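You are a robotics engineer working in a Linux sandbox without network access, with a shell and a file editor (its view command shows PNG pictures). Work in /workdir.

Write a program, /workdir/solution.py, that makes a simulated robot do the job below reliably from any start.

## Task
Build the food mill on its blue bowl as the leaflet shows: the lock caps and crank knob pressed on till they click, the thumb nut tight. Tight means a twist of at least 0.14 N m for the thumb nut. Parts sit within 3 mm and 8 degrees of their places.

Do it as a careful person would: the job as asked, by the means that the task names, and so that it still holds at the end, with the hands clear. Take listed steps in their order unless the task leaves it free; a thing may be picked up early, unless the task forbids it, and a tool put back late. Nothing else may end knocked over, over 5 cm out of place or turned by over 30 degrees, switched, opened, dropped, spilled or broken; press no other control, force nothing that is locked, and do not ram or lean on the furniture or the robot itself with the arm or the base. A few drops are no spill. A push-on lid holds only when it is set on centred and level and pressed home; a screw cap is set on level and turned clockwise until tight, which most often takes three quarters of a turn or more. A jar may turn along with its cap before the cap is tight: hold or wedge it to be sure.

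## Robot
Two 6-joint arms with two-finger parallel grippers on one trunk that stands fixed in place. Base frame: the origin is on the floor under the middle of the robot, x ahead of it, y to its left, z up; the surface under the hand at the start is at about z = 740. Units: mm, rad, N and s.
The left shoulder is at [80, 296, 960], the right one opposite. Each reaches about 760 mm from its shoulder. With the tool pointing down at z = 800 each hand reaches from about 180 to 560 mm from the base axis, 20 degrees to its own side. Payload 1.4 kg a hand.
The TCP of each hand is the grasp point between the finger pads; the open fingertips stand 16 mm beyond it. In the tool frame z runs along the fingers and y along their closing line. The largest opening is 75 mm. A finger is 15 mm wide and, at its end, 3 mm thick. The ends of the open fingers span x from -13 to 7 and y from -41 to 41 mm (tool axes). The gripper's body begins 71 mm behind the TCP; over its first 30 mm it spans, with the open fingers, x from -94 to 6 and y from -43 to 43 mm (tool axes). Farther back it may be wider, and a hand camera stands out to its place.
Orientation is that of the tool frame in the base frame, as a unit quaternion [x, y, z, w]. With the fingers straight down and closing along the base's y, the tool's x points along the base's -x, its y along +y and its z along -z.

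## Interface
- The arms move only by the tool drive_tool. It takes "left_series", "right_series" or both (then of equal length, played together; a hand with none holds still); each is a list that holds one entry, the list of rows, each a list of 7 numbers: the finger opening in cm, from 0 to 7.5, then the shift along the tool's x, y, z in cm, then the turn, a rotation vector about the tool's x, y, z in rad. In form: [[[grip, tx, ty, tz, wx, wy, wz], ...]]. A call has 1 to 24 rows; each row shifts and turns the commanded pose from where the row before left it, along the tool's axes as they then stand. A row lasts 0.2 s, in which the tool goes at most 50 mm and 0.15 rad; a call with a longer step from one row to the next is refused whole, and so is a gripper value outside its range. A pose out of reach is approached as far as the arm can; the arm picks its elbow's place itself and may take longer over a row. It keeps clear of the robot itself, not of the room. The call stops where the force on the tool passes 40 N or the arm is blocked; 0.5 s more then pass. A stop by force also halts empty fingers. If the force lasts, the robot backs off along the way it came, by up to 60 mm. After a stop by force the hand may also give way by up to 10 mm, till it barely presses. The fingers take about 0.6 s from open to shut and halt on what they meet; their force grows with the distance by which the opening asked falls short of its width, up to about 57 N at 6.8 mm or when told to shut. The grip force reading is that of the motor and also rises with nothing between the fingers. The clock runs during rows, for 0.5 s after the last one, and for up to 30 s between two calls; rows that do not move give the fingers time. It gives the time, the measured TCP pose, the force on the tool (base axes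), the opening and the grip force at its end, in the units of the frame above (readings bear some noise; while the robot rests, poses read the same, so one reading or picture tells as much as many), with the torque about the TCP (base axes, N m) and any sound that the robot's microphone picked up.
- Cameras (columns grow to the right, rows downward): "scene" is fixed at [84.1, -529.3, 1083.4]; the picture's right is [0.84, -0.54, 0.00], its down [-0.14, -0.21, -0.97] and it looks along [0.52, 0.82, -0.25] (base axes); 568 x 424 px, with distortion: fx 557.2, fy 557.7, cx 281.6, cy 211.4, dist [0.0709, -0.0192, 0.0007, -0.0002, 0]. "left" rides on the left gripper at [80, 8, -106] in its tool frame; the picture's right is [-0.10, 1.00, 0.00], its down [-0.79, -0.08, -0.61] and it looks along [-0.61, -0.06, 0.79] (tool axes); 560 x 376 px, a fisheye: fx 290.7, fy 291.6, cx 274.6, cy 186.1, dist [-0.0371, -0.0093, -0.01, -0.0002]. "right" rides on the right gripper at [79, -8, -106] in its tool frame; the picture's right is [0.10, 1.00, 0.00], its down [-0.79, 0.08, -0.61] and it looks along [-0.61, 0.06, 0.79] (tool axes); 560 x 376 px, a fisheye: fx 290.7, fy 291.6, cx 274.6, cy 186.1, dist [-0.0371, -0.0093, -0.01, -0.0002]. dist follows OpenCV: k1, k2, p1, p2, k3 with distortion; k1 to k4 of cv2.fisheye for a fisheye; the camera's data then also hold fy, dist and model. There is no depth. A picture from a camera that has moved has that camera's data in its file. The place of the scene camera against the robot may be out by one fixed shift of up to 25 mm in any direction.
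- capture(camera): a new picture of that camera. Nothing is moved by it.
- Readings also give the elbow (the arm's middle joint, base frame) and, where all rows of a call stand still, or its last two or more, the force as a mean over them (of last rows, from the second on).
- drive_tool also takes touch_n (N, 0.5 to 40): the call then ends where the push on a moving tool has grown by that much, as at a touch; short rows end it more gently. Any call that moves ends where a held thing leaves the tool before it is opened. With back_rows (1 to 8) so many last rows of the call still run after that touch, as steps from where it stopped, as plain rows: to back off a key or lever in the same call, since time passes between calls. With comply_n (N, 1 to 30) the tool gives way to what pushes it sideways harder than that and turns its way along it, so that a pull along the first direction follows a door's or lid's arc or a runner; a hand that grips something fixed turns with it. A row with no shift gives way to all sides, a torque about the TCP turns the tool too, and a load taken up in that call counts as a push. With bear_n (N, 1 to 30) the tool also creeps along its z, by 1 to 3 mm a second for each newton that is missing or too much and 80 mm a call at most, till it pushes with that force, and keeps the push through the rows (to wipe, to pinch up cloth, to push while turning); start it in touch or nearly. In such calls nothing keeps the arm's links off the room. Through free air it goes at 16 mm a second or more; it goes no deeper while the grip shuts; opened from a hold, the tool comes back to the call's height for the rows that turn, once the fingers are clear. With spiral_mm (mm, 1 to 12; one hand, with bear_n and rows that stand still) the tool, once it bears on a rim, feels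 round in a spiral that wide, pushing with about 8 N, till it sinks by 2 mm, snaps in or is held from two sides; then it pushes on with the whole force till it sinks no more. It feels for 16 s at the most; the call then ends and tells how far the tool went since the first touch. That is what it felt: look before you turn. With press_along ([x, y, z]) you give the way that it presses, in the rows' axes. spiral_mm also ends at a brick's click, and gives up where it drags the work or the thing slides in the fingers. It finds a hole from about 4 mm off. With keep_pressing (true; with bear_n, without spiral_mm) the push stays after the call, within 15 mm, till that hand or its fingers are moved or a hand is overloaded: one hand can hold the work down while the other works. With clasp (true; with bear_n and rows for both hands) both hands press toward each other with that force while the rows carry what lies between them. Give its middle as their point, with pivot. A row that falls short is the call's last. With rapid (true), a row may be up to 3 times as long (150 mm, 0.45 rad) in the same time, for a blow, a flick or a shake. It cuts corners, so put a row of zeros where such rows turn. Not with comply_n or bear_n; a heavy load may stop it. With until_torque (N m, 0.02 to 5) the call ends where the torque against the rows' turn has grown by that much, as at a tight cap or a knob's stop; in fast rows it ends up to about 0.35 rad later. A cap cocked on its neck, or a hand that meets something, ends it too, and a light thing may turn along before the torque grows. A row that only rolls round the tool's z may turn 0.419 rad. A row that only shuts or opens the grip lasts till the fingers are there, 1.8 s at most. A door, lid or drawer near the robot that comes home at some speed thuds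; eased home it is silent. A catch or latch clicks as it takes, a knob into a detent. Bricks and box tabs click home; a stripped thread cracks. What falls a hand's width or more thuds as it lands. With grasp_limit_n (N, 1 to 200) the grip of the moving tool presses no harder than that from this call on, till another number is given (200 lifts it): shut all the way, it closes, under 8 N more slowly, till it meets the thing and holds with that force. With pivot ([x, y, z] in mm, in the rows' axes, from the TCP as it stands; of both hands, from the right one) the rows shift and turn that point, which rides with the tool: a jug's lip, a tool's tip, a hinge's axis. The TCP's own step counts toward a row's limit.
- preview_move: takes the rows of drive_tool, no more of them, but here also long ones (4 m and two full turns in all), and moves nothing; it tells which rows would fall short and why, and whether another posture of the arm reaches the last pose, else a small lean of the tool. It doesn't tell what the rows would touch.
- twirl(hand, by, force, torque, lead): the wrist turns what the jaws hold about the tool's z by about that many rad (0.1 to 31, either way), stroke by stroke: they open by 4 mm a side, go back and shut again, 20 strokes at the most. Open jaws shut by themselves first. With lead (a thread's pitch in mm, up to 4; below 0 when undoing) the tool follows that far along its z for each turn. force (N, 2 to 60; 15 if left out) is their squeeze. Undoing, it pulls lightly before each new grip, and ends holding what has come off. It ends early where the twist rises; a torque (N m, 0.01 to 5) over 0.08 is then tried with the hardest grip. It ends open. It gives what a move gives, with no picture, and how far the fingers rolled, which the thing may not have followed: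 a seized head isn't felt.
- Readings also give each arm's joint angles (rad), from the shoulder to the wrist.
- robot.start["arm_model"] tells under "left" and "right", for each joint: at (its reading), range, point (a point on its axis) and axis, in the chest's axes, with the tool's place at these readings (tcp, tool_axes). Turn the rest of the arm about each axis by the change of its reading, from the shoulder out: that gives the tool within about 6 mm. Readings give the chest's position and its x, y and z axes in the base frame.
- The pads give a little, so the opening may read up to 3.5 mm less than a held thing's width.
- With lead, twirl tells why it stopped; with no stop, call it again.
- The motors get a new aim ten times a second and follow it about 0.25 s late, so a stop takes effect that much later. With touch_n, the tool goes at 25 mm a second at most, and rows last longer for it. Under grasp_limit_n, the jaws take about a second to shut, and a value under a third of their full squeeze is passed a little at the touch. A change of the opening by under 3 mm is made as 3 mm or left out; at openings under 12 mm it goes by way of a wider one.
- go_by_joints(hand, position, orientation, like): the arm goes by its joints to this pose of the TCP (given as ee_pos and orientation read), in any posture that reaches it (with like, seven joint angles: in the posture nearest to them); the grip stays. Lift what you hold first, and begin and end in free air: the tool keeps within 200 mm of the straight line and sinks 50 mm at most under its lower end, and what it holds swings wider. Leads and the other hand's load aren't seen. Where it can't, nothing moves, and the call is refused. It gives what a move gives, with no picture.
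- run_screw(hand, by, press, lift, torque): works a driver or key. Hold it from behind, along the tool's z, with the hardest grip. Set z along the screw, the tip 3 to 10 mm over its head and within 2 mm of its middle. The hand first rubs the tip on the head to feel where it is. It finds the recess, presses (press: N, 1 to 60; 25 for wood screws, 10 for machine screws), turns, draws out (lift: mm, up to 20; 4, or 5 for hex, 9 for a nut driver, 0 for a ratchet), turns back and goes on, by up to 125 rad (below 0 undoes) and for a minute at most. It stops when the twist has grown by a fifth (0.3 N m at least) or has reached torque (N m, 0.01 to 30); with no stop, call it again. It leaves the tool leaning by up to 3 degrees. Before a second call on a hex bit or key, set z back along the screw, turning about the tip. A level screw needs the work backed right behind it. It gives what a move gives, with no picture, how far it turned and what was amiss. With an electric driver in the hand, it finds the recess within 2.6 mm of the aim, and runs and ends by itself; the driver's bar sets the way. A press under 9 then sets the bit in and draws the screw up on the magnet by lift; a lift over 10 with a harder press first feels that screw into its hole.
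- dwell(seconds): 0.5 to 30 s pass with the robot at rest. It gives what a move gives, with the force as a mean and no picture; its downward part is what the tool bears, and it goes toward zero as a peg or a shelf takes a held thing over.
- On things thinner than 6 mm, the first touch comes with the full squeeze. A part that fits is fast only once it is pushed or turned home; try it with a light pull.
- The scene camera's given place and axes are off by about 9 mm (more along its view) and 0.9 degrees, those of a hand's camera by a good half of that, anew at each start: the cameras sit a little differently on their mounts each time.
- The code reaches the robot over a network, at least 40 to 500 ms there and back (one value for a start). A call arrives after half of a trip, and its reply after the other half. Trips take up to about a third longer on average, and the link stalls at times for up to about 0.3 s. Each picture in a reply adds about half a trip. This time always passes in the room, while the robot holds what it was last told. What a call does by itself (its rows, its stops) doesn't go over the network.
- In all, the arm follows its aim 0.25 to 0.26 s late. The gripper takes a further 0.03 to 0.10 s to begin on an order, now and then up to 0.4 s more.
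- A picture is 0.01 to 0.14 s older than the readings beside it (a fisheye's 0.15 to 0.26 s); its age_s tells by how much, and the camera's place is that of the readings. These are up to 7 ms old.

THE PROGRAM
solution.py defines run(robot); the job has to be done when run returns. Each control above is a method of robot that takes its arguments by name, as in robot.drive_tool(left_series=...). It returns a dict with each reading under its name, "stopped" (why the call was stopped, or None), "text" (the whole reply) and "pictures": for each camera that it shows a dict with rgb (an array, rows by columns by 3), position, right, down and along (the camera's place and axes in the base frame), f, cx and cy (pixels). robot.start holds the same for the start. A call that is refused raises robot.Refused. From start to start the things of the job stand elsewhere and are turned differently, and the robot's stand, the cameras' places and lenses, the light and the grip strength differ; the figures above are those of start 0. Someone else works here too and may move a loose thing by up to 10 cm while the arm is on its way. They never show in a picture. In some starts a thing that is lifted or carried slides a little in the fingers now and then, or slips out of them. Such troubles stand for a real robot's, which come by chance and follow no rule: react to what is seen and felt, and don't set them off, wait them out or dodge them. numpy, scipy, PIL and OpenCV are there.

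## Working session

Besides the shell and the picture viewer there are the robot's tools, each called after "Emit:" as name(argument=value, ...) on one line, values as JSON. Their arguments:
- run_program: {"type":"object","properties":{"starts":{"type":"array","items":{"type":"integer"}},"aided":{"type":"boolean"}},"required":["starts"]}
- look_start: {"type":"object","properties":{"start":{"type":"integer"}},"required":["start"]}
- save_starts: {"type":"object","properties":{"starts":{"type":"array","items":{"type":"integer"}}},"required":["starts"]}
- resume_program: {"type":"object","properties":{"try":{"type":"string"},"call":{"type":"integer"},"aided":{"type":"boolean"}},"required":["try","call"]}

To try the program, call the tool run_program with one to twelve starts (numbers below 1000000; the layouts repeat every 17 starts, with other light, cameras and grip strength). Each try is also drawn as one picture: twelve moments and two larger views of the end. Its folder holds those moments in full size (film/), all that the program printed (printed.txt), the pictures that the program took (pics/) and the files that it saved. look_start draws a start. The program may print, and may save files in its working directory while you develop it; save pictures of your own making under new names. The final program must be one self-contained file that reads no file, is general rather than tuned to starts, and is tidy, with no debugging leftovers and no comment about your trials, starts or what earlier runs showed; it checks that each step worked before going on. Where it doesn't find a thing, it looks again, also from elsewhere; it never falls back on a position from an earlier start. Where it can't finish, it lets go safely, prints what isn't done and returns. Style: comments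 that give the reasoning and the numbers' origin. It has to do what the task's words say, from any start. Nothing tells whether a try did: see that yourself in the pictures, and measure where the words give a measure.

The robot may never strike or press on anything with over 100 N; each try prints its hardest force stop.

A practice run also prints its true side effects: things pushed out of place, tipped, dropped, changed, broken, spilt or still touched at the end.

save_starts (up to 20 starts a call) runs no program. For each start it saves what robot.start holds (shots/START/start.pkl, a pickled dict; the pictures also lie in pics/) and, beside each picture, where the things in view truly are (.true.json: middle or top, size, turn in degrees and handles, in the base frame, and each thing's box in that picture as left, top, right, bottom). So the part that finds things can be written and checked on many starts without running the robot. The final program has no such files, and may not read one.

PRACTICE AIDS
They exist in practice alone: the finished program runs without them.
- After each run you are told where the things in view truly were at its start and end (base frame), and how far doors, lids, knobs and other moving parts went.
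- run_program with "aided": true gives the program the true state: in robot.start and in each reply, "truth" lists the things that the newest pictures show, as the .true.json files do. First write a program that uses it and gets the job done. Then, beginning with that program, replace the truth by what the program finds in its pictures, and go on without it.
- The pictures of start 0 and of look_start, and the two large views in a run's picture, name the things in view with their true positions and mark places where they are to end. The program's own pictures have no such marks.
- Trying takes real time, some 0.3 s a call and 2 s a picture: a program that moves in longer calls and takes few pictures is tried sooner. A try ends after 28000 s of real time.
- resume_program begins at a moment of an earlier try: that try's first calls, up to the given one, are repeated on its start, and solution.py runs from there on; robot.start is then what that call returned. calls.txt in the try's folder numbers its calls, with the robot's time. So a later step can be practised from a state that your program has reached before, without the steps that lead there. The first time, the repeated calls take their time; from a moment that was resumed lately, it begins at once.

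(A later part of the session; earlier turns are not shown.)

```bash
cd /workdir; cat src/a_math.py src/c_parts.py src/d_sight.py
```

```text
import itertools
import math

import cv2
import numpy as np
from scipy import ndimage
from scipy.spatial import ConvexHull

# ----------------------------------------------------------------------------------------------
# Frames. Lengths are mm and angles rad; a pose is a 4x4 matrix; a twist is (shift, turn).
# ----------------------------------------------------------------------------------------------

DEG = math.pi / 180
TABLE = 740.0                       # given height of the table; it also fixes the estimate's z
UP = np.array([0.0, 0.0, 1.0])
EYE3 = np.eye(3)
FREE = math.inf


def rot(turn):
    return cv2.Rodrigues(np.asarray(turn, float).reshape(3, 1))[0]


def turn_of(R):
    """Rotation vector of a rotation matrix."""
    w = np.array([R[2, 1] - R[1, 2], R[0, 2] - R[2, 0], R[1, 0] - R[0, 1]]) / 2
    sine, cosine = math.sqrt(w @ w), (R[0, 0] + R[1, 1] + R[2, 2] - 1) / 2
    if cosine < -0.9:
        return cv2.Rodrigues(np.ascontiguousarray(R))[0].ravel()
    return w * (math.atan2(sine, cosine) / sine) if sine > 1e-12 else w


def rot_x(a):
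    return rot((a, 0, 0))


def rot_y(a):
    return rot((0, a, 0))


def rot_z(a):
    return rot((0, 0, a))


def quaternion_matrix(q):
    v, w = np.asarray(q[:3], float), q[3]
    return rot(unit(v) * 2 * math.atan2(norm(v), w))


def norm(v):
    return np.linalg.norm(v, axis=-1)


def unit(v):
    v = np.asarray(v, float)
    return v / np.maximum(norm(v), 1e-12)[..., None]


def cross(a, b):
    return np.array([a[1] * b[2] - a[2] * b[1], a[2] * b[0] - a[0] * b[2], a[0] * b[1] - a[1] * b[0]])


def skew(v):
    return np.array([[0, -v[2], v[1]], [v[2], 0, -v[0]], [-v[1], v[0], 0]])


def wrap(a, period=2 * math.pi):
    return (a + period / 2) % period - period / 2


def frame(R=EYE3, p=(0, 0, 0)):
    T = np.eye(4)
    T[:3, :3], T[:3, 3] = R, p
    return T


def shift(x=0.0, y=0.0, z=0.0):
    return frame(EYE3, (x, y, z))


def turning(point, a):
    """A turn about the vertical through a point."""
    return frame(rot_z(a), point - rot_z(a) @ point)


def inv(T):
    return frame(T[:3, :3].T, -T[:3, :3].T @ T[:3, 3])


def apply(T, X):
    return np.asarray(X, float) @ T[:3, :3].T + T[:3, 3]


def pose_of(twist):
    return frame(rot(twist[3:]), twist[:3])


def twist_of(T):
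    return np.concatenate([T[:3, 3], turn_of(T[:3, :3])])


def adjoint(T):
    """Carries a twist given in frame T into T's parent frame."""
    A = np.zeros((6, 6))
    A[:3, :3] = A[3:, 3:] = T[:3, :3]
    A[:3, 3:] = skew(T[:3, 3]) @ T[:3, :3]
    return A


def yaw_of(T):
    return math.atan2(T[1, 0], T[0, 0])


def tilt_of(T):
    return math.acos(min(1.0, max(-1.0, T[2, 2])))


def angle_between(a, b):
    return math.acos(min(1.0, max(-1.0, float(unit(a) @ unit(b)))))


def spreads(mm, degrees):
    """Standard deviations of a twist from one value or three for each of its halves."""
    return np.concatenate([np.ones(3) * mm, np.ones(3) * degrees * DEG])


# ----------------------------------------------------------------------------------------------
# Models of the parts and of the gripper, measured from close pictures. A part's origin is the
# middle of its foot as it stands in the finished mill, with z up along its bore.
# ----------------------------------------------------------------------------------------------

POST_X, PIN_X = 73.3, 48.0          # the hopper's posts and the crank's pin, from the mill's axis


def ear(side):
    """One of the hopper's two ears, with its post."""
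    outline = [(side * 62, -13), (side * 85, -13), (side * 85, 13), (side * 62, 13)]
    return prism(outline, 65, 70, seams=(3,)), rod(3.7, 70, 92, (side * POST_X, 0), soft=(1,))


def blade(start, pieces=5):
    """One of the rotor's two blades, as flat pieces: it curls up by 16 mm over 143 degrees."""
    def corner(i, r, under=0):
        a = start + (143 * i / pieces - 2) * DEG
        return r * math.cos(a), r * math.sin(a), 0.2 + 16.2 * (i / pieces) ** 2.3 - under

    return [Hull([corner(k, r, under) for k in (i, i + 1) for r in (9, 36.5) for under in (0, 0.2)],
                 [(corner(i, 36.5), corner(i + 1, 36.5))]
                 + [(corner(k, 11), corner(k, 36.5)) for k in (i, i + 1) if k in (0, pieces)])
            for i in range(pieces)]


SHAPES = {
    'bowl': Shape(Lathe([(0, 0), (49.3, 0), (62.7, 33), (62.7, 62), (57.3, 62), (57.3, 33.6), (45, 8), (0, 8)])),
    'hopper': Shape(Lathe([(33, 0), (41, 0), (41, 14), (64, 14), (64, 17), (42.8, 17), (62.5, 69), (59, 69),
                           (39, 13.3), (39, 3), (33, 3)], soft=(5,)), *ear(1), *ear(-1)),
    'disc': Shape(Lathe([(0, 0), (38, 0), (38, 2), (5.7, 2), (5.7, 28.5), (0, 28.5)], soft=(3,))),
    'rotor': Shape(Lathe([(0, 0), (10.3, 0), (10.3, 34), (5.4, 34), (5.4, 77), (4.5, 77), (4.5, 87), (3, 87),
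                          (3, 99), (0, 99)], soft=(1, 3, 5, 7)), *blade(0), *blade(math.pi)),
    'spring': Shape(tube(6, 7.7, 0, 20)),
    'collar': Shape(tube(6, 11, 0, 10)),
    'bridge': Shape(bar(-84, 84, 11, 0, 10, holes=[(0, 5.9), (POST_X, 4.1), (-POST_X, 4.1)])),
    'cap': Shape(rod(8.3, 0, 16.5)),
    'crank': Shape(tube(4.5, 11.2, 0, 10), bar(9, PIN_X - 5, 6.6, 0, 6, seams=(1, 3)),
                   rod(8.5, 0, 6, (PIN_X, 0)), rod(3.8, 6, 25.5, (PIN_X, 0), soft=(1,))),
    'nut': Shape(Lathe([(0, 0), (7.4, 0), (7.4, 12.8), (13.3, 12.8), (13.3, 21.5), (0, 21.5)])),
    'knob': Shape(Lathe([(4.3, 0), (11, 0), (11, 31.5), (0, 31.5), (0, 21), (4.3, 21)], soft=(5,))),
}
# The turn about its axis after which a part looks the same again; the others are round.
PERIOD = {'hopper': math.pi, 'rotor': math.pi, 'bridge': math.pi, 'crank': 2 * math.pi}


def lies(pose):
    return abs(pose[2, 2]) < 0.7


def standing(name):
    """Pose of an upright part with its middle over the origin."""
    return shift(*-SHAPES[name].middle[:2])


def lying(name):
    """Pose of a round part on its side, foot toward -x, with its middle over the origin."""
    return frame(rot_y(math.pi / 2), (-SHAPES[name].height / 2, 0, SHAPES[name].spread))


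# A finger in the tool's frame, from its inner face outward. Sections: (z, back x, thickness).
FINGER_FRONT = 6.5
FINGER_SECTIONS = [(16, -5.7, 2.65), (-10.3, -30, 7.1), (-40, -62, 19.3), (-56, -94, 26)]


def finger_shape(side):
    corners = [[(x, side * y, z) for x in (FINGER_FRONT, back) for y in (0, thick)]
               for z, back, thick in FINGER_SECTIONS]
    # Grown by 1 mm, so that no edge is looked for right beside the finger's own.
    return Shape(*(Hull(a + b, grow=1.0) for a, b in zip(corners, corners[1:])))


def finger_cloud(side):
    """Points along a finger's four long edges, 3 mm apart near its tip."""
    z = -np.concatenate([np.arange(-16, 10, 3), np.arange(10, 57, 5.75)])
    depth, back, thick = np.array(FINGER_SECTIONS).T
    back, thick = np.interp(-z, -depth, back), np.interp(-z, -depth, thick)
    return np.vstack([np.column_stack([back + (FINGER_FRONT - back) * k, side * y, z])
                      for k in (0, 0.5, 1) for y in (0 * z, thick)])


FINGERS = {side: finger_shape(side) for side in (1, -1)}
FINGER_CLOUDS = {side: finger_cloud(side) for side in (1, -1)}
PALM = Shape(Hull(list(itertools.product((-94, 7), (-50, 50), (-56, -100))), grow=1.0))
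PALM_CLOUD = np.array([(x, y, -58) for x in np.linspace(-94, 7, 9) for y in np.linspace(-45, 45, 9)])
# Balls (centres, radius) about the camera with its rod, and about the motor and the wrist.
HAND_BALLS = [(np.array([(80, -10, -106), (80, 10, -106), (90, 0, -120), (45, 0, -115)]), 24.0),
              (np.array([(-43, 0, -105), (-43, 0, -140), (-43, 0, -175)]), 45.0)]


def gripper_shapes(T, opening):
    return [(FINGERS[s], T @ shift(y=s * opening / 2)) for s in (1, -1)] + [(PALM, T)]


def gripper_cloud(opening):
    return np.vstack([FINGER_CLOUDS[s] + (0, s * opening / 2, 0) for s in (1, -1)] + [PALM_CLOUD])


class FingerOutline:
    """The open fingers' outline as their own camera sees it: the outer edge, the tip, and the
    inner face's back edge."""

    middle, radius = np.array([0.0, 0.0, -10.0]), 45.0

    def __init__(self, opening):
        self.half = opening / 2

    def edges(self, eye, gap):
        outer = [(FINGER_FRONT, 2.95, 14), (FINGER_FRONT, 7.1, -10.3), (FINGER_FRONT, 22.2, -47)]
        inner = [(-8.6, 0, 13), (-13.4, 0, 8), (-19.7, 0, 0), (-25.8, 0, -10), (-32.2, 0, -20)]
        tip = [(FINGER_FRONT, 0.8, 16), (FINGER_FRONT, 2.0, 16)]
        found = []
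        for line, step in ((outer, 2.0), (inner, 2.0), (tip, 0.4)):
            for side in (1, -1):
                X = (np.array(line) + (0, self.half, 0)) * (1, side, 1)
                found += [sample_line(a, b, step) for a, b in zip(X, X[1:])]
        return np.vstack([e[0] for e in found]), np.vstack([e[1] for e in found])

    def hides(self, X, eye):
        return np.zeros(len(X), bool)


# ----------------------------------------------------------------------------------------------
# Seeing. A thing's pose is measured by laying its model's edges over those of a picture.
# ----------------------------------------------------------------------------------------------

class View:
    """One picture of a hand's fisheye, with the states that both arms had when it was taken."""

    BINS = 8                        # edge directions told apart in the coarse search

    def __init__(self, picture, hand, states):
        self.hand, self.states = hand, states
        self.rgb = picture['rgb']
        self.focal = np.array([picture['f'], picture['fy']])
        self.centre = np.array([picture['cx'], picture['cy']])
        self.k = np.array(picture['dist'])
        self.size = np.array(self.rgb.shape[1::-1])
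        # The lens blurs light, not grey values: edges lie unbiased only in the squared picture.
        self.light = cv2.GaussianBlur((self.rgb.astype(np.float32) / 255) ** 2, (0, 0), 0.6)
        steps = norm(np.diff(self.light[20:200:3, 120:440], axis=1))
        self.grain = float(np.median(steps / (self.light[20:200:3, 121:440].mean(2) + 0.02)))
        self.strength = self.tints = None

    def pixel(self, x):
        """Pixels of points in the camera's frame (OpenCV's fisheye model)."""
        r = np.maximum(np.hypot(x[..., 0], x[..., 1]), 1e-9)
        angle = np.arctan2(r, x[..., 2])
        return x[..., :2] * (angle * self.stretch(angle) / r)[..., None] * self.focal + self.centre

    def stretch(self, angle):
        t, k = np.minimum(angle, 1.25) ** 2, self.k
        return 1 + t * (k[0] + t * (k[1] + t * (k[2] + t * k[3])))

    def ray(self, uv):
        m = (np.asarray(uv, float) - self.centre) / self.focal
        r = angle = np.maximum(norm(m), 1e-9)
        for _ in range(8):
            angle = r / self.stretch(angle)
        return np.concatenate([m * (np.sin(angle) / r)[..., None], np.cos(angle)[..., None]], -1)

    def inside(self, uv):
        """Within the frame and short of the fisheye's dark rim."""
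        return ((uv > 4) & (uv < self.size - 5)).all(-1) & (norm(uv - self.centre) < 268)

    def sample(self, image, uv):
        """Interpolated values at an array (rows, columns, 2) of pixels."""
        return cv2.remap(image, uv.astype(np.float32), None, cv2.INTER_LINEAR, borderMode=cv2.BORDER_REPLICATE)

    def linearise(self, T, X):
        """Pixels of a thing's points X, and their change with a twist in the thing's frame."""
        x = apply(T, X)
        uv = self.pixel(x)
        slide = np.stack([self.pixel(x + 0.01 * T[:3, i]) - uv for i in range(3)], -1) / 0.01
        return uv, np.concatenate([slide, np.cross(X[:, None], slide)], -1)

    def edge_score(self, uv, normals):
        """Mean edge strength (0 to 1) across the normals, for many placings uv of some points."""
        if self.strength is None:
            smooth = cv2.GaussianBlur(np.log(self.light + 0.02), (0, 0), 1.0)
            gx, gy = cv2.Sobel(smooth, -1, 1, 0, scale=1 / 8), cv2.Sobel(smooth, -1, 0, 1, scale=1 / 8)
            xx, xy, yy = (gx * gx).sum(2), (gx * gy).sum(2), (gy * gy).sum(2)
            a = np.arange(self.BINS) * math.pi / self.BINS
            g = np.sqrt(np.maximum([c * c * xx + 2 * c * s * xy + s * s * yy
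                                    for c, s in zip(np.cos(a).tolist(), np.sin(a).tolist())], 0))
            g = np.maximum(g - np.roll(g, self.BINS // 2, 0) - 0.3 * self.grain, 0)
            self.strength = g / (g + 0.12)
        bins = np.round(np.arctan2(normals[:, 1], normals[:, 0]) * self.BINS / math.pi).astype(int) % self.BINS
        uv = np.clip(uv + 0.5, 0, self.size - 1).astype(int)
        return self.strength[bins, uv[..., 1], uv[..., 0]].mean(-1)

    def nearest_edges(self, uv, normals, reach):
        """For each point, how far along its normal the likeliest edge lies, and its weight."""
        steps = np.arange(-reach - 1, reach + 1.01, 0.5)
        across = uv[:, None] + steps[None, :, None] * normals[:, None]
        along = (normals[:, ::-1] * (1.1, -1.1))[:, None]
        profile = sum(self.sample(self.light, across + k * along) for k in (-1, 0, 1)) / 3
        slope, level = norm(profile[:, 2:] - profile[:, :-2]), profile[:, 1:-1].mean(2) + 0.02
        peak = (slope[:, 1:-1] >= slope[:, :-2]) & (slope[:, 1:-1] > slope[:, 2:])
        merit = peak * np.sqrt(slope / level)[:, 1:-1] * np.exp(-0.5 * (steps[2:-2] / (0.6 * reach)) ** 2)
        i, j = np.arange(len(uv)), merit.argmax(1) + 1
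        a, b, c = slope[i, j - 1], slope[i, j], slope[i, j + 1]
        offset = steps[1:-1][j] + 0.25 * (a - c) / np.minimum(a - 2 * b + c, -1e-9)
        weight = np.clip((b / level[i, j] - 1.3 * self.grain - 0.01) / (0.08 + self.grain), 0, 1)
        weight *= merit.max(1) > 0
        return np.where(weight > 0, offset, 0), weight


class Fit:
    """A shape laid over a picture. 'pose' is in the camera's frame; 'screens' lists the shapes
    that may hide it, with their poses in that frame."""

    def __init__(self, view, shape, pose, screens):
        self.view, self.shape, self.pose, self.screens = view, shape, pose, screens
        self.match = self.seen = 0.0
        self.information, self.pull = np.zeros((6, 6)), np.zeros(6)
        self.trace()

    def trace(self):
        """Lists the edge points that the camera should see, about 3 pixels apart."""
        view, T = self.view, self.pose
        eye = inv(T)[:3, 3]
        self.scale = norm(eye - self.shape.middle) / view.focal[0]          # mm a pixel
        X, tangents = self.shape.edges(eye, max(3 * self.scale, self.shape.radius / 22))
        own = np.flatnonzero(~self.shape.hides(X, eye))
        keep = own[view.inside(view.pixel(apply(T, X[own])))]
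        for shape, pose in self.screens:
            into = inv(pose)
            keep = keep[~shape.hides(apply(into @ T, X[keep]), into[:3, 3])]
        self.X, self.tangents, self.seen = X[keep], tangents[keep], len(keep) / max(len(own), 1)

    def project(self):
        uv, J = self.view.linearise(self.pose, self.X)
        along = unit(np.einsum('nij,nj->ni', J[..., :3], self.tangents))
        return uv, along[:, ::-1] * (1, -1), J

    def search(self, spread):
        """Moves to the best overlap within three deviations: first over a grid of shifts in
        the picture, then over random draws of all the other freedoms."""
        uv, normals, J = (a[::len(self.X) // 120 + 1] for a in self.project())
        to_pixels = J.mean(0)
        wander = to_pixels @ spread @ to_pixels.T + 0.01 * np.eye(2)
        gain = spread @ to_pixels.T @ np.linalg.inv(wander)
        far = np.minimum(3.2 * np.sqrt(np.diag(wander)), 90)
        stride = max(1.2, math.sqrt(far.prod()) / 40)
        grid = np.stack(np.meshgrid(*(np.arange(-(f // stride), f // stride + 1) * stride for f in far)), -1)
        twists = grid.reshape(-1, 2) @ gain.T
        values, vectors = np.linalg.eigh(spread - gain @ wander @ gain.T + gain @ gain.T)
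        root = vectors * np.sqrt(np.maximum(values, 0))
        firmness = np.linalg.inv(spread)
        rng = np.random.default_rng(0)
        for shrink in (1.2, 0.6, 0.3, 0.0):
            placed = uv + (twists @ J.reshape(-1, 6).T).reshape(len(twists), -1, 2)
            score = self.view.edge_score(placed, normals) - 0.006 * (twists @ firmness * twists).sum(1)
            best = twists[np.argsort(-score)[:6]]
            twists = np.vstack([best, np.repeat(best, 80, 0) + shrink * rng.normal(size=(80 * len(best), 6)) @ root.T])
        self.pose = self.pose @ pose_of(best[0])
        self.trace()

    def refine(self, spread):
        """Fits the pose to the edges, given its covariance beforehand. 'match' becomes the
        share of the model's edge points that lie on an edge of the picture."""
        if len(self.X) < 10:
            return self
        start, firmness = self.pose, np.linalg.inv(spread)
        _, normals, J = self.project()
        J = np.einsum('ni,nij->nj', normals, J)
        unsure = math.sqrt((J @ spread * J).sum(1).mean())
        if unsure > 1.3:
            self.search(spread)
        for reach in (3.5, 2.5, 2.0, 2.0) if unsure > 0.7 else (2.5, 2.0):
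            if len(self.X) < 10:
                return self
            uv, normals, J = self.project()
            J = np.einsum('ni,nij->nj', normals, J)
            offset, weight = self.view.nearest_edges(uv, normals, reach)
            # Two edges side by side blur into one, which lies between them.
            apart = uv[:, None] - uv
            sideways = np.abs((apart * normals[:, None]).sum(2))
            twins = ((norm(apart) < 4) & (sideways > 0.9) & (sideways < 2.8)
                     & (np.abs(normals @ normals.T) > 0.9)).any(1)
            before, step = twist_of(inv(start) @ self.pose), np.zeros(6)
            for _ in range(4):
                miss = J @ step - offset
                w = weight * np.where(twins, 0.3, 1) / (1 + (miss / (reach / 4)) ** 2) / 0.45 ** 2
                self.information = J.T @ (J * w[:, None])
                step = np.linalg.solve(self.information + firmness, J.T @ (w * offset) - firmness @ before)
            miss = J @ step - offset
            self.pose, self.pull = self.pose @ pose_of(step), J.T @ (w * miss)
            self.match = float((np.minimum(2 * weight, 1) * (np.abs(miss) < np.where(twins, 1.4, 0.9))).mean())
            if reach > 2:
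                self.trace()
        return self

    def evidence(self):
        """The pose, and the curvature and slope of the fit's cost there."""
        blunt = np.linalg.inv(np.eye(6) + self.information @ self.floor())
        return self.pose, blunt @ self.information, blunt @ self.pull

    def floor(self):
        """Covariance of what no number of points averages out (blur, shading, the model's own
        errors): 0.15 pixel sideways, and 0.2 pixel on the thing's size and turn."""
        sight = self.shape.middle - inv(self.pose)[:3, 3]
        share = 0.2 * self.scale / self.shape.radius
        F = np.diag([(0.15 * self.scale) ** 2] * 3 + [(1.5 * share) ** 2] * 3)
        F[:3, :3] += share ** 2 * np.outer(sight, sight)
        A = adjoint(shift(*self.shape.middle))
        return A @ F @ A.T
```

```bash
cd /workdir; cat dev/debug.py dev/debug2.py dev/full.py; cat lg.py ov.py rp.py; ls runs | tail -5
```

```text
import pickle, time
np.set_printoptions(precision=2, suppress=True, linewidth=200)
TRUE={'mill bowl':'bowl','mill hopper':'hopper','sieve disc':'disc','mill rotor':'rotor','rotor spring':'spring','spring collar':'collar','mill bridge':'bridge','lock cap':'cap','mill crank':'crank','thumb nut':'nut','crank knob':'knob'}
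def true_pose(t):
    T=frame(rot_z(t['yaw']*DEG),[t['centre'][0],t['centre'][1],TABLE]); n=TRUE[t['name']]
    if n=='crank': T=T@shift(-22)
    if n=='knob': T=T@frame(rot_z(math.pi))@frame(rot_y(math.pi/2),[-15.75,0,11])
    return T
class Recorder:
    def __init__(s,robot): s.robot=robot; s.start=robot.start; s.log=[]; s.previews=[]; s.Refused=robot.Refused; s.truth={}; s.count=0; s.note(robot.start)
    def note(s,r):
        s.newest=r.get('truth',getattr(s,'newest',[]))
        for t in r.get('truth',[]): s.truth[(t['name'],tuple(t['centre']))]=t
    def __getattr__(s,name):
        def f(**kw):
            r=getattr(s.robot,name)(**kw); s.count+=1
            if name=='preview_move':
                s.previews.append(r['text'])
                return r
            s.log.append((name,kw,r)); s.note(r); return r
        return f
    def save(s): pickle.dump(dict(start=s.start,log=s.log,previews=s.previews),open('log.pkl','wb'))
def overlay(view,fits,k=2):
    im=cv2.resize(np.uint8(255*(view.rgb[:,:,::-1]/255)**0.75),None,fx=k,fy=k,interpolation=cv2.INTER_CUBIC)
    for th,f in fits.items():
        if len(f.X)==0: continue
        uv=view.pixel(apply(f.pose,f.X)); col=(0,255,0) if getattr(f,'good',True) else (0,0,255)
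        for p in uv: cv2.circle(im,tuple(np.int32(((p+.5)*k-.5)*8)),6,col,-1,cv2.LINE_AA,3)
        cv2.putText(im,'%.2f'%f.match,tuple(np.int32(uv.min(0)*k)),0,.4,(255,0,0))
    return im
def sheet(ims,n,fn='v/a.png'):
    ims=list(ims)
    while len(ims)%n: ims.append(ims[0]*0)
    cv2.imwrite(fn,np.vstack([np.hstack(ims[i:i+n]) for i in range(0,len(ims),n)]))
def init_truth(cell,truths,noise=0):
    free=list(cell.parts)
    for t in truths:
        if t['name'] not in TRUE: continue
        p=next((p for p in free if p.name==TRUE[t['name']]),None)
        if p is None: continue
        free.remove(p); T=true_pose(t)
        cell.belief.put(p,None,T,np.full(6,1e-3)); cell.belief.loosen(p,spreads((2,2,.15),(.1,.1,2)),shift(*T[:3,3]))
def replay(run):
    """cell with a fake robot, and the run's views"""
    L=pickle.load(open(f'/workdir/runs/{run}/log.pkl','rb'))
    class R: start=L['start']
    cell=Cell(R); V=[]; T={}
    for t in L['start'].get('truth',[]): T[(t['name'],tuple(t['centre']))]=t
    for i,(n,k,r) in enumerate(L['log']):
        for t in r.get('truth',[]): T[(t['name'],tuple(t['centre']))]=t
        if n=='capture':
            R.capture=lambda **kw:r; v=getattr(cell,k['camera']).photograph(); v.truth=r.get('truth'); v.index=i; V.append(v)
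        else:
            for h in cell.hands: h.take_in(r)
    return cell,V,list(T.values())
import os,sys,types
def film(cell):
    """keeps an overlay of every look"""
    if hasattr(Cell,'_m'): return
    Cell._m=Cell.measure; os.makedirs('ov',exist_ok=True)
    def measure(self,view,things):
        fits=Cell._m(self,view,things); n=len(self.robot.log)
        cv2.imwrite('ov/%04d_%s.jpg'%(n,view.hand.side),overlay(view,fits),[1,92]); return fits
    Cell.measure=measure
def tell(cell,*names):
    for p in cell.parts:
        if p.name in names:
            c=apply(p.pose,p.shape.middle); ts=[t for t in cell.robot.newest if TRUE.get(t['name'])==p.name]
            t=min(ts,key=lambda t:norm(t['centre']-c)) if ts else None
            print('   [%d]'%len(cell.robot.log),p.name,'est',c,'yaw %.1f tilt %.1f foot %.1f'%(yaw_of(p.pose)/DEG,tilt_of(p.pose)/DEG,p.pose[2,3]),'| true',t and (t['centre'],t['yaw'],t['tilt'],t['foot_top_z']))
def dump_cell(cell):
    ix=lambda n: None if n is None else cell.belief.nodes.index(n)
    d=dict(P=cell.belief.P,start=cell.robot.start0,n=cell.robot.base+cell.robot.count,nodes=[],clutter=[(c.spread,c.height,T) for c,T in cell.clutter],wall=cell.wall)
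    for n in cell.belief.nodes:
        if isinstance(n,Hand): d['nodes'].append(dict(errors=n.errors,slack_at=n.slack_at,aim=n.aim,grip=n.grip,load=ix(n.load),state=(n.state.read,n.state.q,n.state.opening)))
        else: d['nodes'].append(dict(local=n.local,parent=ix(n.parent),known=n.known))
    return d
def checkpoint(cell,name):
    d=dump_cell(cell); pickle.dump(d,open('ck_%s.pkl'%name,'wb')); print('CHECKPOINT',name,'call',d['n'])
def begin(robot,ck=None):
    rec=Recorder(robot); rec.start0=robot.start; rec.base=0
    if ck:
        d=pickle.load(open(ck,'rb')); rec.start=rec.start0=d['start']; rec.base=d['n']
    cell=Cell(rec); film(cell)
    if ck:
        cell.belief.P=d['P']; N=cell.belief.nodes; cell.wall=d['wall']; cell.clutter=[(Shape(rod(r,0,h)),T) for r,h,T in d['clutter']]
        for n,e in zip(N,d['nodes']):
            for k,v in e.items():
                if k in('load','parent'): v=None if v is None else N[v]
                if k=='state': v=Reading(*v)
                setattr(n,k,v)
    return cell
def aided_survey(cell):
    Porter(cell).park(cell.right)
    for hand,sg in zip(cell.hands,(1,-1)):
        for x,y,g in ((380,330,75),(560,330,35),(520,100,75),(360,100,35)) if sg>0 else ((380,-150,75),(580,-120,35),(520,60,75),(380,60,35)):
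            cell.go_see(hand,np.array([x,y,TABLE]),300,(12 if x>450 else -5)*DEG,g)
            cell.views=getattr(cell,'views',[])+[hand.photograph()]
        Porter(cell).park(hand)
    init_truth(cell,list(cell.robot.truth.values()))
    for v in cell.views:
        cell.measure_fingers(v); eye=v.hand.camera.pose_at(v.states)
        th=[p for p in cell.parts if p.known and angle_between(p.pose[:3,3]-eye[:3,3],eye[:3,2])<50*DEG and norm(p.pose[:3,3]-eye[:3,3])<420]
        th.sort(key=lambda p:-p.shape.radius/norm(p.pose[:3,3]-eye[:3,3])); cell.measure(v,th)
    for t in cell.robot.truth.values():
        if t['name'] not in TRUE and 'leaflet' not in t['name']: cell.clutter.append((Shape(rod(max(t['size'][:2])/2,0,t['size'][2])),shift(*t['centre'][:2],TABLE)))
    cell.wall=max(p.pose[1,3]+p.shape.spread for p in cell.parts)+45

def extra(r):
    import re
    return [l for l in r['text'].split('\n') if not re.match(r'(left_|right_|chest|clock|left joints|right joints|stops so far)',l)] or ''
def lower(P,hand,goal,heights,wait=2,**kw):
    part=hand.load
    for h in heights:
        T=P.tool_for(hand,raised(goal(),h))
        r=hand.drive(hand.keeping_lag(hand.straight(T,4)),wait,**kw)
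        print('  lower',h,'at',apply(inv(goal()),part.pose[:3,3]),'F',hand.force,'lag',hand.chain.pose(hand.aim)[:3,3]-hand.state.read[:3,3],extra(r))
    return apply(inv(goal()),part.pose[:3,3])[2]
def spiral(hand,goal,force=8,mm=4):
    r=hand.drive([],2,bear_n=force,spiral_mm=mm,press_along=(hand.pose[:3,:3].T@-UP).tolist())
    print('  spiral at',apply(inv(goal()),hand.load.pose[:3,3]),'F',hand.force,r['clock'],extra(r))
    return apply(inv(goal()),hand.load.pose[:3,3])[2]
def watch(cell,point,things,dist=200,pitch=62):
    cell.go_see(cell.right,point,dist,pitch*DEG,75); cell.look(cell.right,things)
import functools, inspect
class Stop(Exception): pass
def nm(x):
    if isinstance(x,Thing): return x.name
    if isinstance(x,Hand): return x.side[0]
    if isinstance(x,(float,np.floating)): return '%.2f'%x
    if isinstance(x,(int,str,bool,np.bool_)) or x is None: return str(x)
    if isinstance(x,(list,tuple)) and len(x)<10: return '['+','.join(nm(y) for y in x)+']'
    return '.'
def say(*a): print('[%d]'%len(REC.log),*a,file=LOG); LOG.flush()
def hook(cls,name,after=None,before=None):
    f=getattr(cls,name)
    @functools.wraps(f)
    def g(self,*a,**k):
        if before: before(self,*a,**k)
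        r=f(self,*a,**k)
        if after: after(self,r,*a,**k)
        return r
    setattr(cls,name,g)
def truth_of(name,near=None):
    ts=[t for t in REC.newest if TRUE.get(t['name'])==name]
    return None if not ts else ts[0] if near is None else min(ts,key=lambda t:norm(t['centre']-near))
def tr(p):
    t=truth_of(p.name,p.middle)
    return '%s est %s y%.0f t%.1f z%.1f'%(p.name,p.middle.round(1),yaw_of(p.pose)/DEG,tilt_of(p.pose)/DEG,p.pose[2,3])+(' true %s y%.0f t%d z%.0f'%(np.int32(t['centre']),t['yaw'],t['tilt'],t['foot_top_z'][0]) if t else '')
def dump(b):
    c=b.cell; N=c.belief.nodes; ix=lambda n:None if n is None else N.index(n)
    d=dict(P=c.belief.P,start=REC.start0,n=REC.base+REC.count,nodes=[],clutter=[vars(x) for x,_ in c.clutter],cell={k:v for k,v in vars(c).items() if isinstance(v,(int,float,np.floating))},
           tints={h.side:t for h,t in b.finder.table_tints.items()},done=[ix(p) for p in b.done])
    for n in N:
        e={k:v for k,v in vars(n).items() if k not in('belief','chain','cell','cache','camera','shape')}
        for k in('load','parent'):
            if k in e: e[k]=ix(e[k])
        if 'state' in e: e['state']=(n.state.read,n.state.q,n.state.opening)
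        d['nodes'].append(e)
    return d
def mark(b,name):
    d=dump(b); pickle.dump(d,open('ck_%s.pkl'%name,'wb')); say('CHECKPOINT',name,'call',d['n'],'cpu %.0f'%time.process_time(),'clock',[r.get('clock') for n,k,r in REC.log if 'clock' in r][-1:])
def restore(b,d):
    c=b.cell; N=c.belief.nodes; c.belief.P=d['P']; vars(c).update(d['cell']); c.clutter=[]
    for v in d['clutter']:
        x=Clutter.__new__(Clutter); vars(x).update(v); c.clutter.append((x,np.eye(4)))
    b.finder.table_tints={getattr(c,s):t for s,t in d['tints'].items()}; b.done=[N[i] for i in d['done']]
    for n,e in zip(N,d['nodes']):
        for k,v in e.items():
            if k in('load','parent'): v=None if v is None else N[v]
            if k=='state': v=Reading(*v)
            setattr(n,k,v)
def instrument():
    os.makedirs('ov',exist_ok=True)
    def looked(s,v,hand,things=()):
        cv2.imwrite('ov/%04d_%s.jpg'%(len(REC.log),hand.side),overlay(v,v.fits),[1,90])
        say('  look',hand.side[0],' '.join('%s:%.2f%s'%(p.name[:3],f.match,'' if f.good else '!') for p,f in v.fits.items()))
    hook(Cell,'look',looked)
    def called(s,r,control,**k):
        if control=='preview_move': return
        e=[l for l in (extra(r) or []) if l and not l.startswith(('picture','left:','right:','left camera','right camera'))] if control!='capture' else []
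        if e: say('  !!',str(e)[:400])
    hook(Cell,'call',called)
    hook(Finder,'survey',lambda s,r:say('survey front %.0f wall %.0f missing'%(s.cell.front,s.cell.wall),[p.name for p in s.cell.parts if not p.known]))
    hook(Finder,'search',None,lambda s,p,*a,**k:say('SEARCH',p.name))
    hook(Finder,'find',lambda s,r,p,*a,**k:s.cell.clutter and say(' find',r,tr(p)))
    hook(Porter,'pick',lambda s,r,h,p,hold:say(' picked',h.side,'open',h.state.opening,'slid',(twist_of(hold.tool@p.local)/spreads(1,1)).round(1)),
         lambda s,h,p,hold:say(' pick',h.side,'pitch %.0f'%(math.acos(-hold.at(p.pose)[2,2])/DEG),tr(p)))
    hook(Porter,'hover',lambda s,r,h,pose,w:say('  hover miss',(h.load.pose[:3,3]-pose[:3,3]).round(1),'F',h.force))
    hook(Porter,'lower',lambda s,r,h,pose:say(' lower',h.load.name,'-> %.1f'%r,'at',(h.load.pose[:3,3]-pose[:3,3]).round(1),'F',h.force))
    hook(Builder,'press',lambda s,r,*a:say(' pressed',[x[2].get('left_mean force') for x in REC.log[-4:]]))
    hook(Builder,'leave',lambda s,r,p,seat:say(' left',tr(p),'|',tr(s.cell.part('hopper'))))
    hook(Builder,'withdraw',None,lambda s,h:say('WITHDRAW',h.side,nm(h.load)))
    hook(Builder,'mount',None,lambda s,p:(say('==',p.name),mark(s,'%d_%d'%(s.cell.parts.index(p),len(REC.log)))))
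    hook(Screwing,'run',None,lambda s:mark(s.builder,'screw'))
    hook(Screwing,'stroke',lambda s,r,to,push,*a:say('  stroke %.0f'%(r[0]/DEG),push,np.array(r[1]),'F',REC.log[-2][2]['left_wrist_force']))
    def nutinfo(s,r):
        y=lambda n:(truth_of(n) or {}).get('yaw',np.nan)
        say('  nut over rotor %.1f'%s.nut.local[2,3],'true z',(truth_of('nut') or {}).get('foot_top_z'),'nut %.0f rot %.0f crank %.0f (%.0f) bowl %.0f'%(y('nut'),y('rotor'),y('crank'),wrap(y('crank')-y('rotor'),60),y('bowl')),tr(s.cell.part('hopper')))
    hook(Screwing,'measure',nutinfo)
def start(robot,ck=None):
    global REC,LOG
    REC=Recorder(robot); REC.start0=robot.start; REC.base=0; LOG=open('trace.txt','w')
    if ck:
        d=pickle.load(open(ck,'rb')); REC.start=REC.start0=d['start']; REC.base=d['n']
    instrument(); b=Builder(REC)
    if ck: restore(b,d)
    return b
def finish():
    for n,k,r in REC.log:
        if n!='capture': r.pop('pictures',None)
    REC.save()
def run(robot):
    b=start(robot)
    try: b.build()
    except Exception as e:
        import traceback; traceback.print_exc(file=LOG); print('FAILED',repr(e))
    finally: mark(b,'end'); finish()
import pickle,sys,re
L=pickle.load(open(f'/workdir/runs/{sys.argv[1]}/log.pkl','rb'))['log']
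a=int(sys.argv[2]); b=int(sys.argv[3]) if len(sys.argv)>3 else None
for i,(n,k,r) in list(enumerate(L))[a:b]:
    if n=='capture': print(i,n,k['camera']); continue
    side='right' if 'right_series' in k or k.get('hand')=='right' else 'left'
    rows=k.get(side+'_series',[[]])[0]
    extra=[l for l in r['text'].split('\n') if not re.match(r'(left_|right_|chest|clock|left joints|right joints|stops so far)',l)]
    print(i,n,side,len(rows),{x:y for x,y in k.items() if 'series' not in x},r.get('clock'),r.get(side+'_ee_pos'),'F',r.get(side+'_mean force',r.get(side+'_wrist_force')),'o',r.get(side+'_opening'),r.get(side+'_grip_force'),extra or '')
import sys,glob,cv2,numpy as np
run=sys.argv[1]; ims=[]; full=sys.argv[2]=='f'
for n in sys.argv[2+full:]:
    f=glob.glob(f'/workdir/runs/{run}/ov/%04d_*.jpg'%int(n))[0]; im=cv2.imread(f)
    im=cv2.resize(im[:,40:1080],None,fx=.66,fy=.66,interpolation=cv2.INTER_AREA) if full else im[0:500,230:890].copy()
    cv2.putText(im,n,(5,20),0,.7,(0,0,255),2); ims.append(im)
k=min(len(ims),2) if len(ims)<=4 else 3
while len(ims)%k: ims.append(ims[0]*0)
im=np.vstack([np.hstack(ims[i:i+k]) for i in range(0,len(ims),k)])
if k==3: im=cv2.resize(im,None,fx=.7,fy=.7,interpolation=cv2.INTER_AREA)
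cv2.imwrite('/workdir/v/a.png',im)
# offline replay of a logged run through the current sources
from lib import *
exec(compile(open('/workdir/dev/debug2.py').read(),'debug2','exec'),globals())
import lib
class Diverged(Exception): pass
class Player:
    class Refused(Exception): pass
    def __init__(s,run,until=None):
        s.L=pickle.load(open(f'/workdir/runs/{run}/log.pkl','rb')); s.start=s.L['start']; s.i=0; s.p=list(s.L.get('previews',[])); s.until=until
    def preview_move(s,**k): return dict(text=s.p.pop(0) if s.p else 'every row')
    def __getattr__(s,name):
        def f(**k):
            if s.i>=len(s.L['log']) or s.i==s.until or s.L['log'][s.i][0]!=name: raise Diverged((s.i,name))
            s.i+=1; return s.L['log'][s.i-1][2]
        return f
def play(run,until=None,ck=None):
    os.makedirs('/tmp/rp',exist_ok=True); os.chdir('/tmp/rp')
    b=start(Player(run,until),ck)
    try: b.build()
    except Diverged as e: print('ended',e)
    os.chdir('/workdir'); return b
024_start33
025_start38
026_start38
027_start0
027_start38
```

```bash
cd /workdir; for d in runs/02[2-7]*; do echo $d $(stat -c %y $d/calls.txt | cut -c12-19) $(wc -l < $d/calls.txt) $(ls $d/pics | wc -l) $(stat -c %y $d/pics/* | sort | head -1 | cut -c12-19) $(stat -c %y $d/printed.txt | cut -c12-19); done; ls runs/025_start38; cat runs/025_start38/trace.txt | head -70; cat lib.py; cat t40.py
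```

```text
runs/022_start0 00:00:00 878 26 00:00:00 07:43:49
runs/023_start17 00:00:00 38 22 00:00:00 07:44:57
runs/023_start18 00:00:00 38 22 00:00:00 07:45:07
runs/023_start19 00:00:00 38 22 00:00:00 07:44:58
runs/023_start20 00:00:00 38 22 00:00:00 07:45:07
runs/023_start21 00:00:00 38 22 00:00:00 07:44:57
runs/023_start22 00:00:00 38 22 00:00:00 07:45:16
runs/023_start23 00:00:00 38 22 00:00:00 07:44:56
runs/023_start24 00:00:00 38 22 00:00:00 07:45:08
runs/023_start25 00:00:00 38 22 00:00:00 07:45:06
runs/024_start26 00:00:00 38 22 00:00:00 07:46:42
runs/024_start27 00:00:00 9 8 00:00:00 07:46:44
runs/024_start28 00:00:00 38 22 00:00:00 07:46:43
runs/024_start29 00:00:00 38 22 00:00:00 07:46:32
runs/024_start30 00:00:00 38 22 00:00:00 07:46:33
runs/024_start31 00:00:00 38 22 00:00:00 07:46:42
runs/024_start32 00:00:00 9 8 00:00:00 07:46:35
runs/024_start33 00:00:00 38 22 00:00:00 07:46:32
runs/025_start38 00:00:00 102 48 00:00:00 08:42:56
runs/026_start38 00:00:00 60 44 00:00:00 08:50:27
runs/027_start0 00:00:00 73 72 00:00:00 08:52:38
runs/027_start38 00:00:00 73 72 00:00:00 08:52:38
calls.txt
ck_1_23.pkl
ck_end.pkl
film
film.png
log.pkl
ov
pics
printed.txt
solution.py
trace.txt
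[23] survey front 340 wall 530 missing []
[23] == hopper
[23] CHECKPOINT 1_23 call 46 cpu 15 clock [48.7]
[25]   look l hop:0.37! rot:0.79 nut:0.24! spr:0.65 col:0.88 bow:0.70
[25]  find True nut est [471.1 137.6 750.8] y-0 t0.0 z740.0 true [465 137 751] y-6 t0 z740
[27]   look l bow:0.75 spr:0.00! hop:0.77
[27]  pick left pitch 30 hopper est [634.4 385.5 786.1] y100 t0.1 z740.1 true [624 386 786] y-79 t0 z740
[29]   look l bow:0.73 cra:0.74 hop:0.78
[31]   look l bow:0.74 hop:0.66
[39]   look l bow:0.71 cra:0.80 hop:0.72
[39]  picked left open 3.2 slid [-0.1  0.   1.5 -0.4 -1.4 -1.4]
[41]   look l dis:0.98 bow:0.84 hop:0.75
[43]   look r bow:0.48 hop:0.45
[45]   look l dis:0.20! bow:0.23! hop:0.73
[46]   look r bow:0.38! hop:0.25!
[52]   hover miss [3.6 6.3 2.4] F [ 8.62 31.28 -4.2 ]
[56]  lower hopper -> 12.9 at [ 6.2 -1.2 10.5] F [-2.39 36.87  3.89]
[58]   look l dis:0.21! bow:0.19! hop:0.71
[59]   look r dis:0.50! bow:0.29! hop:0.37!
[62]   !! ['stopped in row 2 (left hand): the force on the tool passed its limit at 40 N (the readings are from after the stop) (hand on the other arm); the commanded pose is now the measured one']
[62] WITHDRAW left hopper
Traceback (most recent call last):
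  File "solution.py", line 1943, in build
    self.mount(part)
    ~~~~~~~~~~^^^^^^
  File "solution.py", line 2185, in g
    r=f(self,*a,**k)
  File "solution.py", line 1909, in mount
    seat = self.insert(part)
  File "solution.py", line 1862, in insert
    porter.hover(hand, raised(goal, level), 0.5)
    ~~~~~~~~~~~~^^^^^^^^^^^^^^^^^^^^^^^^^^^^^^^^
  File "solution.py", line 2185, in g
    r=f(self,*a,**k)
  File "solution.py", line 1703, in hover
    hand.settle(T, hand.load.local[:3, 3], within)
    ~~~~~~~~~~~^^^^^^^^^^^^^^^^^^^^^^^^^^^^^^^^^^^
  File "solution.py", line 1015, in settle
    self.follow([self.aim + 0.7 * (goal - self.state.q)])
    ~~~~~~~~~~~^^^^^^^^^^^^^^^^^^^^^^^^^^^^^^^^^^^^^^^^^^
  File "solution.py", line 967, in follow
    raise Setback(f'the {self.side} arm was stopped: {self.halted}')
<run_path>.Setback: the left arm was stopped: stopped in row 2 (left hand): the force on the tool passed its limit at 40 N (the readings are from after the stop) (hand on the other arm); the commanded pose is now the measured one

During handling of the above exception, another exception occurred:

Traceback (most recent call last):
  File "solution.py", line 2260, in run
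    try: b.build()
         ~~~~~~~^^
  File "solution.py", line 1948, in build
    self.withdraw(hand)
    ~~~~~~~~~~~~~^^^^^^
  File "solution.py", line 2185, in g
    r=f(self,*a,**k)
  File "solution.py", line 1936, in withdraw
    self.porter.set_down(hand, self.porter.free_spots(part)[0] @ frame(rot_z(heading)) @ rest)
                               ~~~~~~~~~~~~~~~~~~~~~~~~~~~~^^^
IndexError: list index out of range
[64] CHECKPOINT end call 102 cpu 18 clock [114.5]
import os; os.environ["OMP_NUM_THREADS"]=os.environ["OPENBLAS_NUM_THREADS"]="1"
import glob
for _f in sorted(glob.glob('/workdir/src/*.py'))+['/workdir/dev/debug.py']: exec(compile(open(_f).read(),_f,'exec'))
from lib import *
for run in sys.argv[1:]:
    cell,V,T=replay(run); init_truth(cell,T); tags=pickle.load(open(f'runs/{run}/tags.pkl','rb'))
    h=cell.left; ref=V[0]; h.slack_at=ref.states[h].q
    if run.endswith('38'): h.nudge(np.r_[np.array([-.9,1.3,-1.4,-5.2,-2.6,-.6])*DEG,np.zeros(7),-25,2,4,np.zeros(8)])
    cell.measure_fingers(ref)
    P=[cell.part(n) for n in('bowl','bridge','rotor','nut','collar','knob','disc')]; f=cell.measure(ref,P); P=[p for p in P if f[p].match>.6 and f[p].seen>.5]; print(run,[p.name for p in P])
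    for v,t in zip(V,tags):
        H=np.zeros((6,6)); g=np.zeros(6)
        for p in P:
            w=cell.fit(v,p,p.shape,cell.screens(v,[p]),3); pose,info,pull=w.evidence(); now,G=cell.belief.between(h.camera,p,v.states); G=G[:,h.slots[:6]]
            if w.match>.6: H+=G.T@info@G; g+=G.T@(info@twist_of(inv(pose)@now)+pull)
        d=-np.linalg.solve(H+np.diag(1/(np.array([.5,.02,.02,.3,.3,.3])*DEG)**2),g)
        if v is ref: d0=d
        dq=(v.states[h].q-ref.states[h].q)/DEG; lat=(h.chain.pose(v.states[h].q+d-d0)[:3,3]-v.states[h].read[:3,3])@v.states[h].read[:3,1]
        print('%-9s'%t,'dq',dq[[0,4,5]].round(2),'play',((d-d0)/DEG)[[0,3,4,5]].round(2),'lat %.1f'%lat)
```

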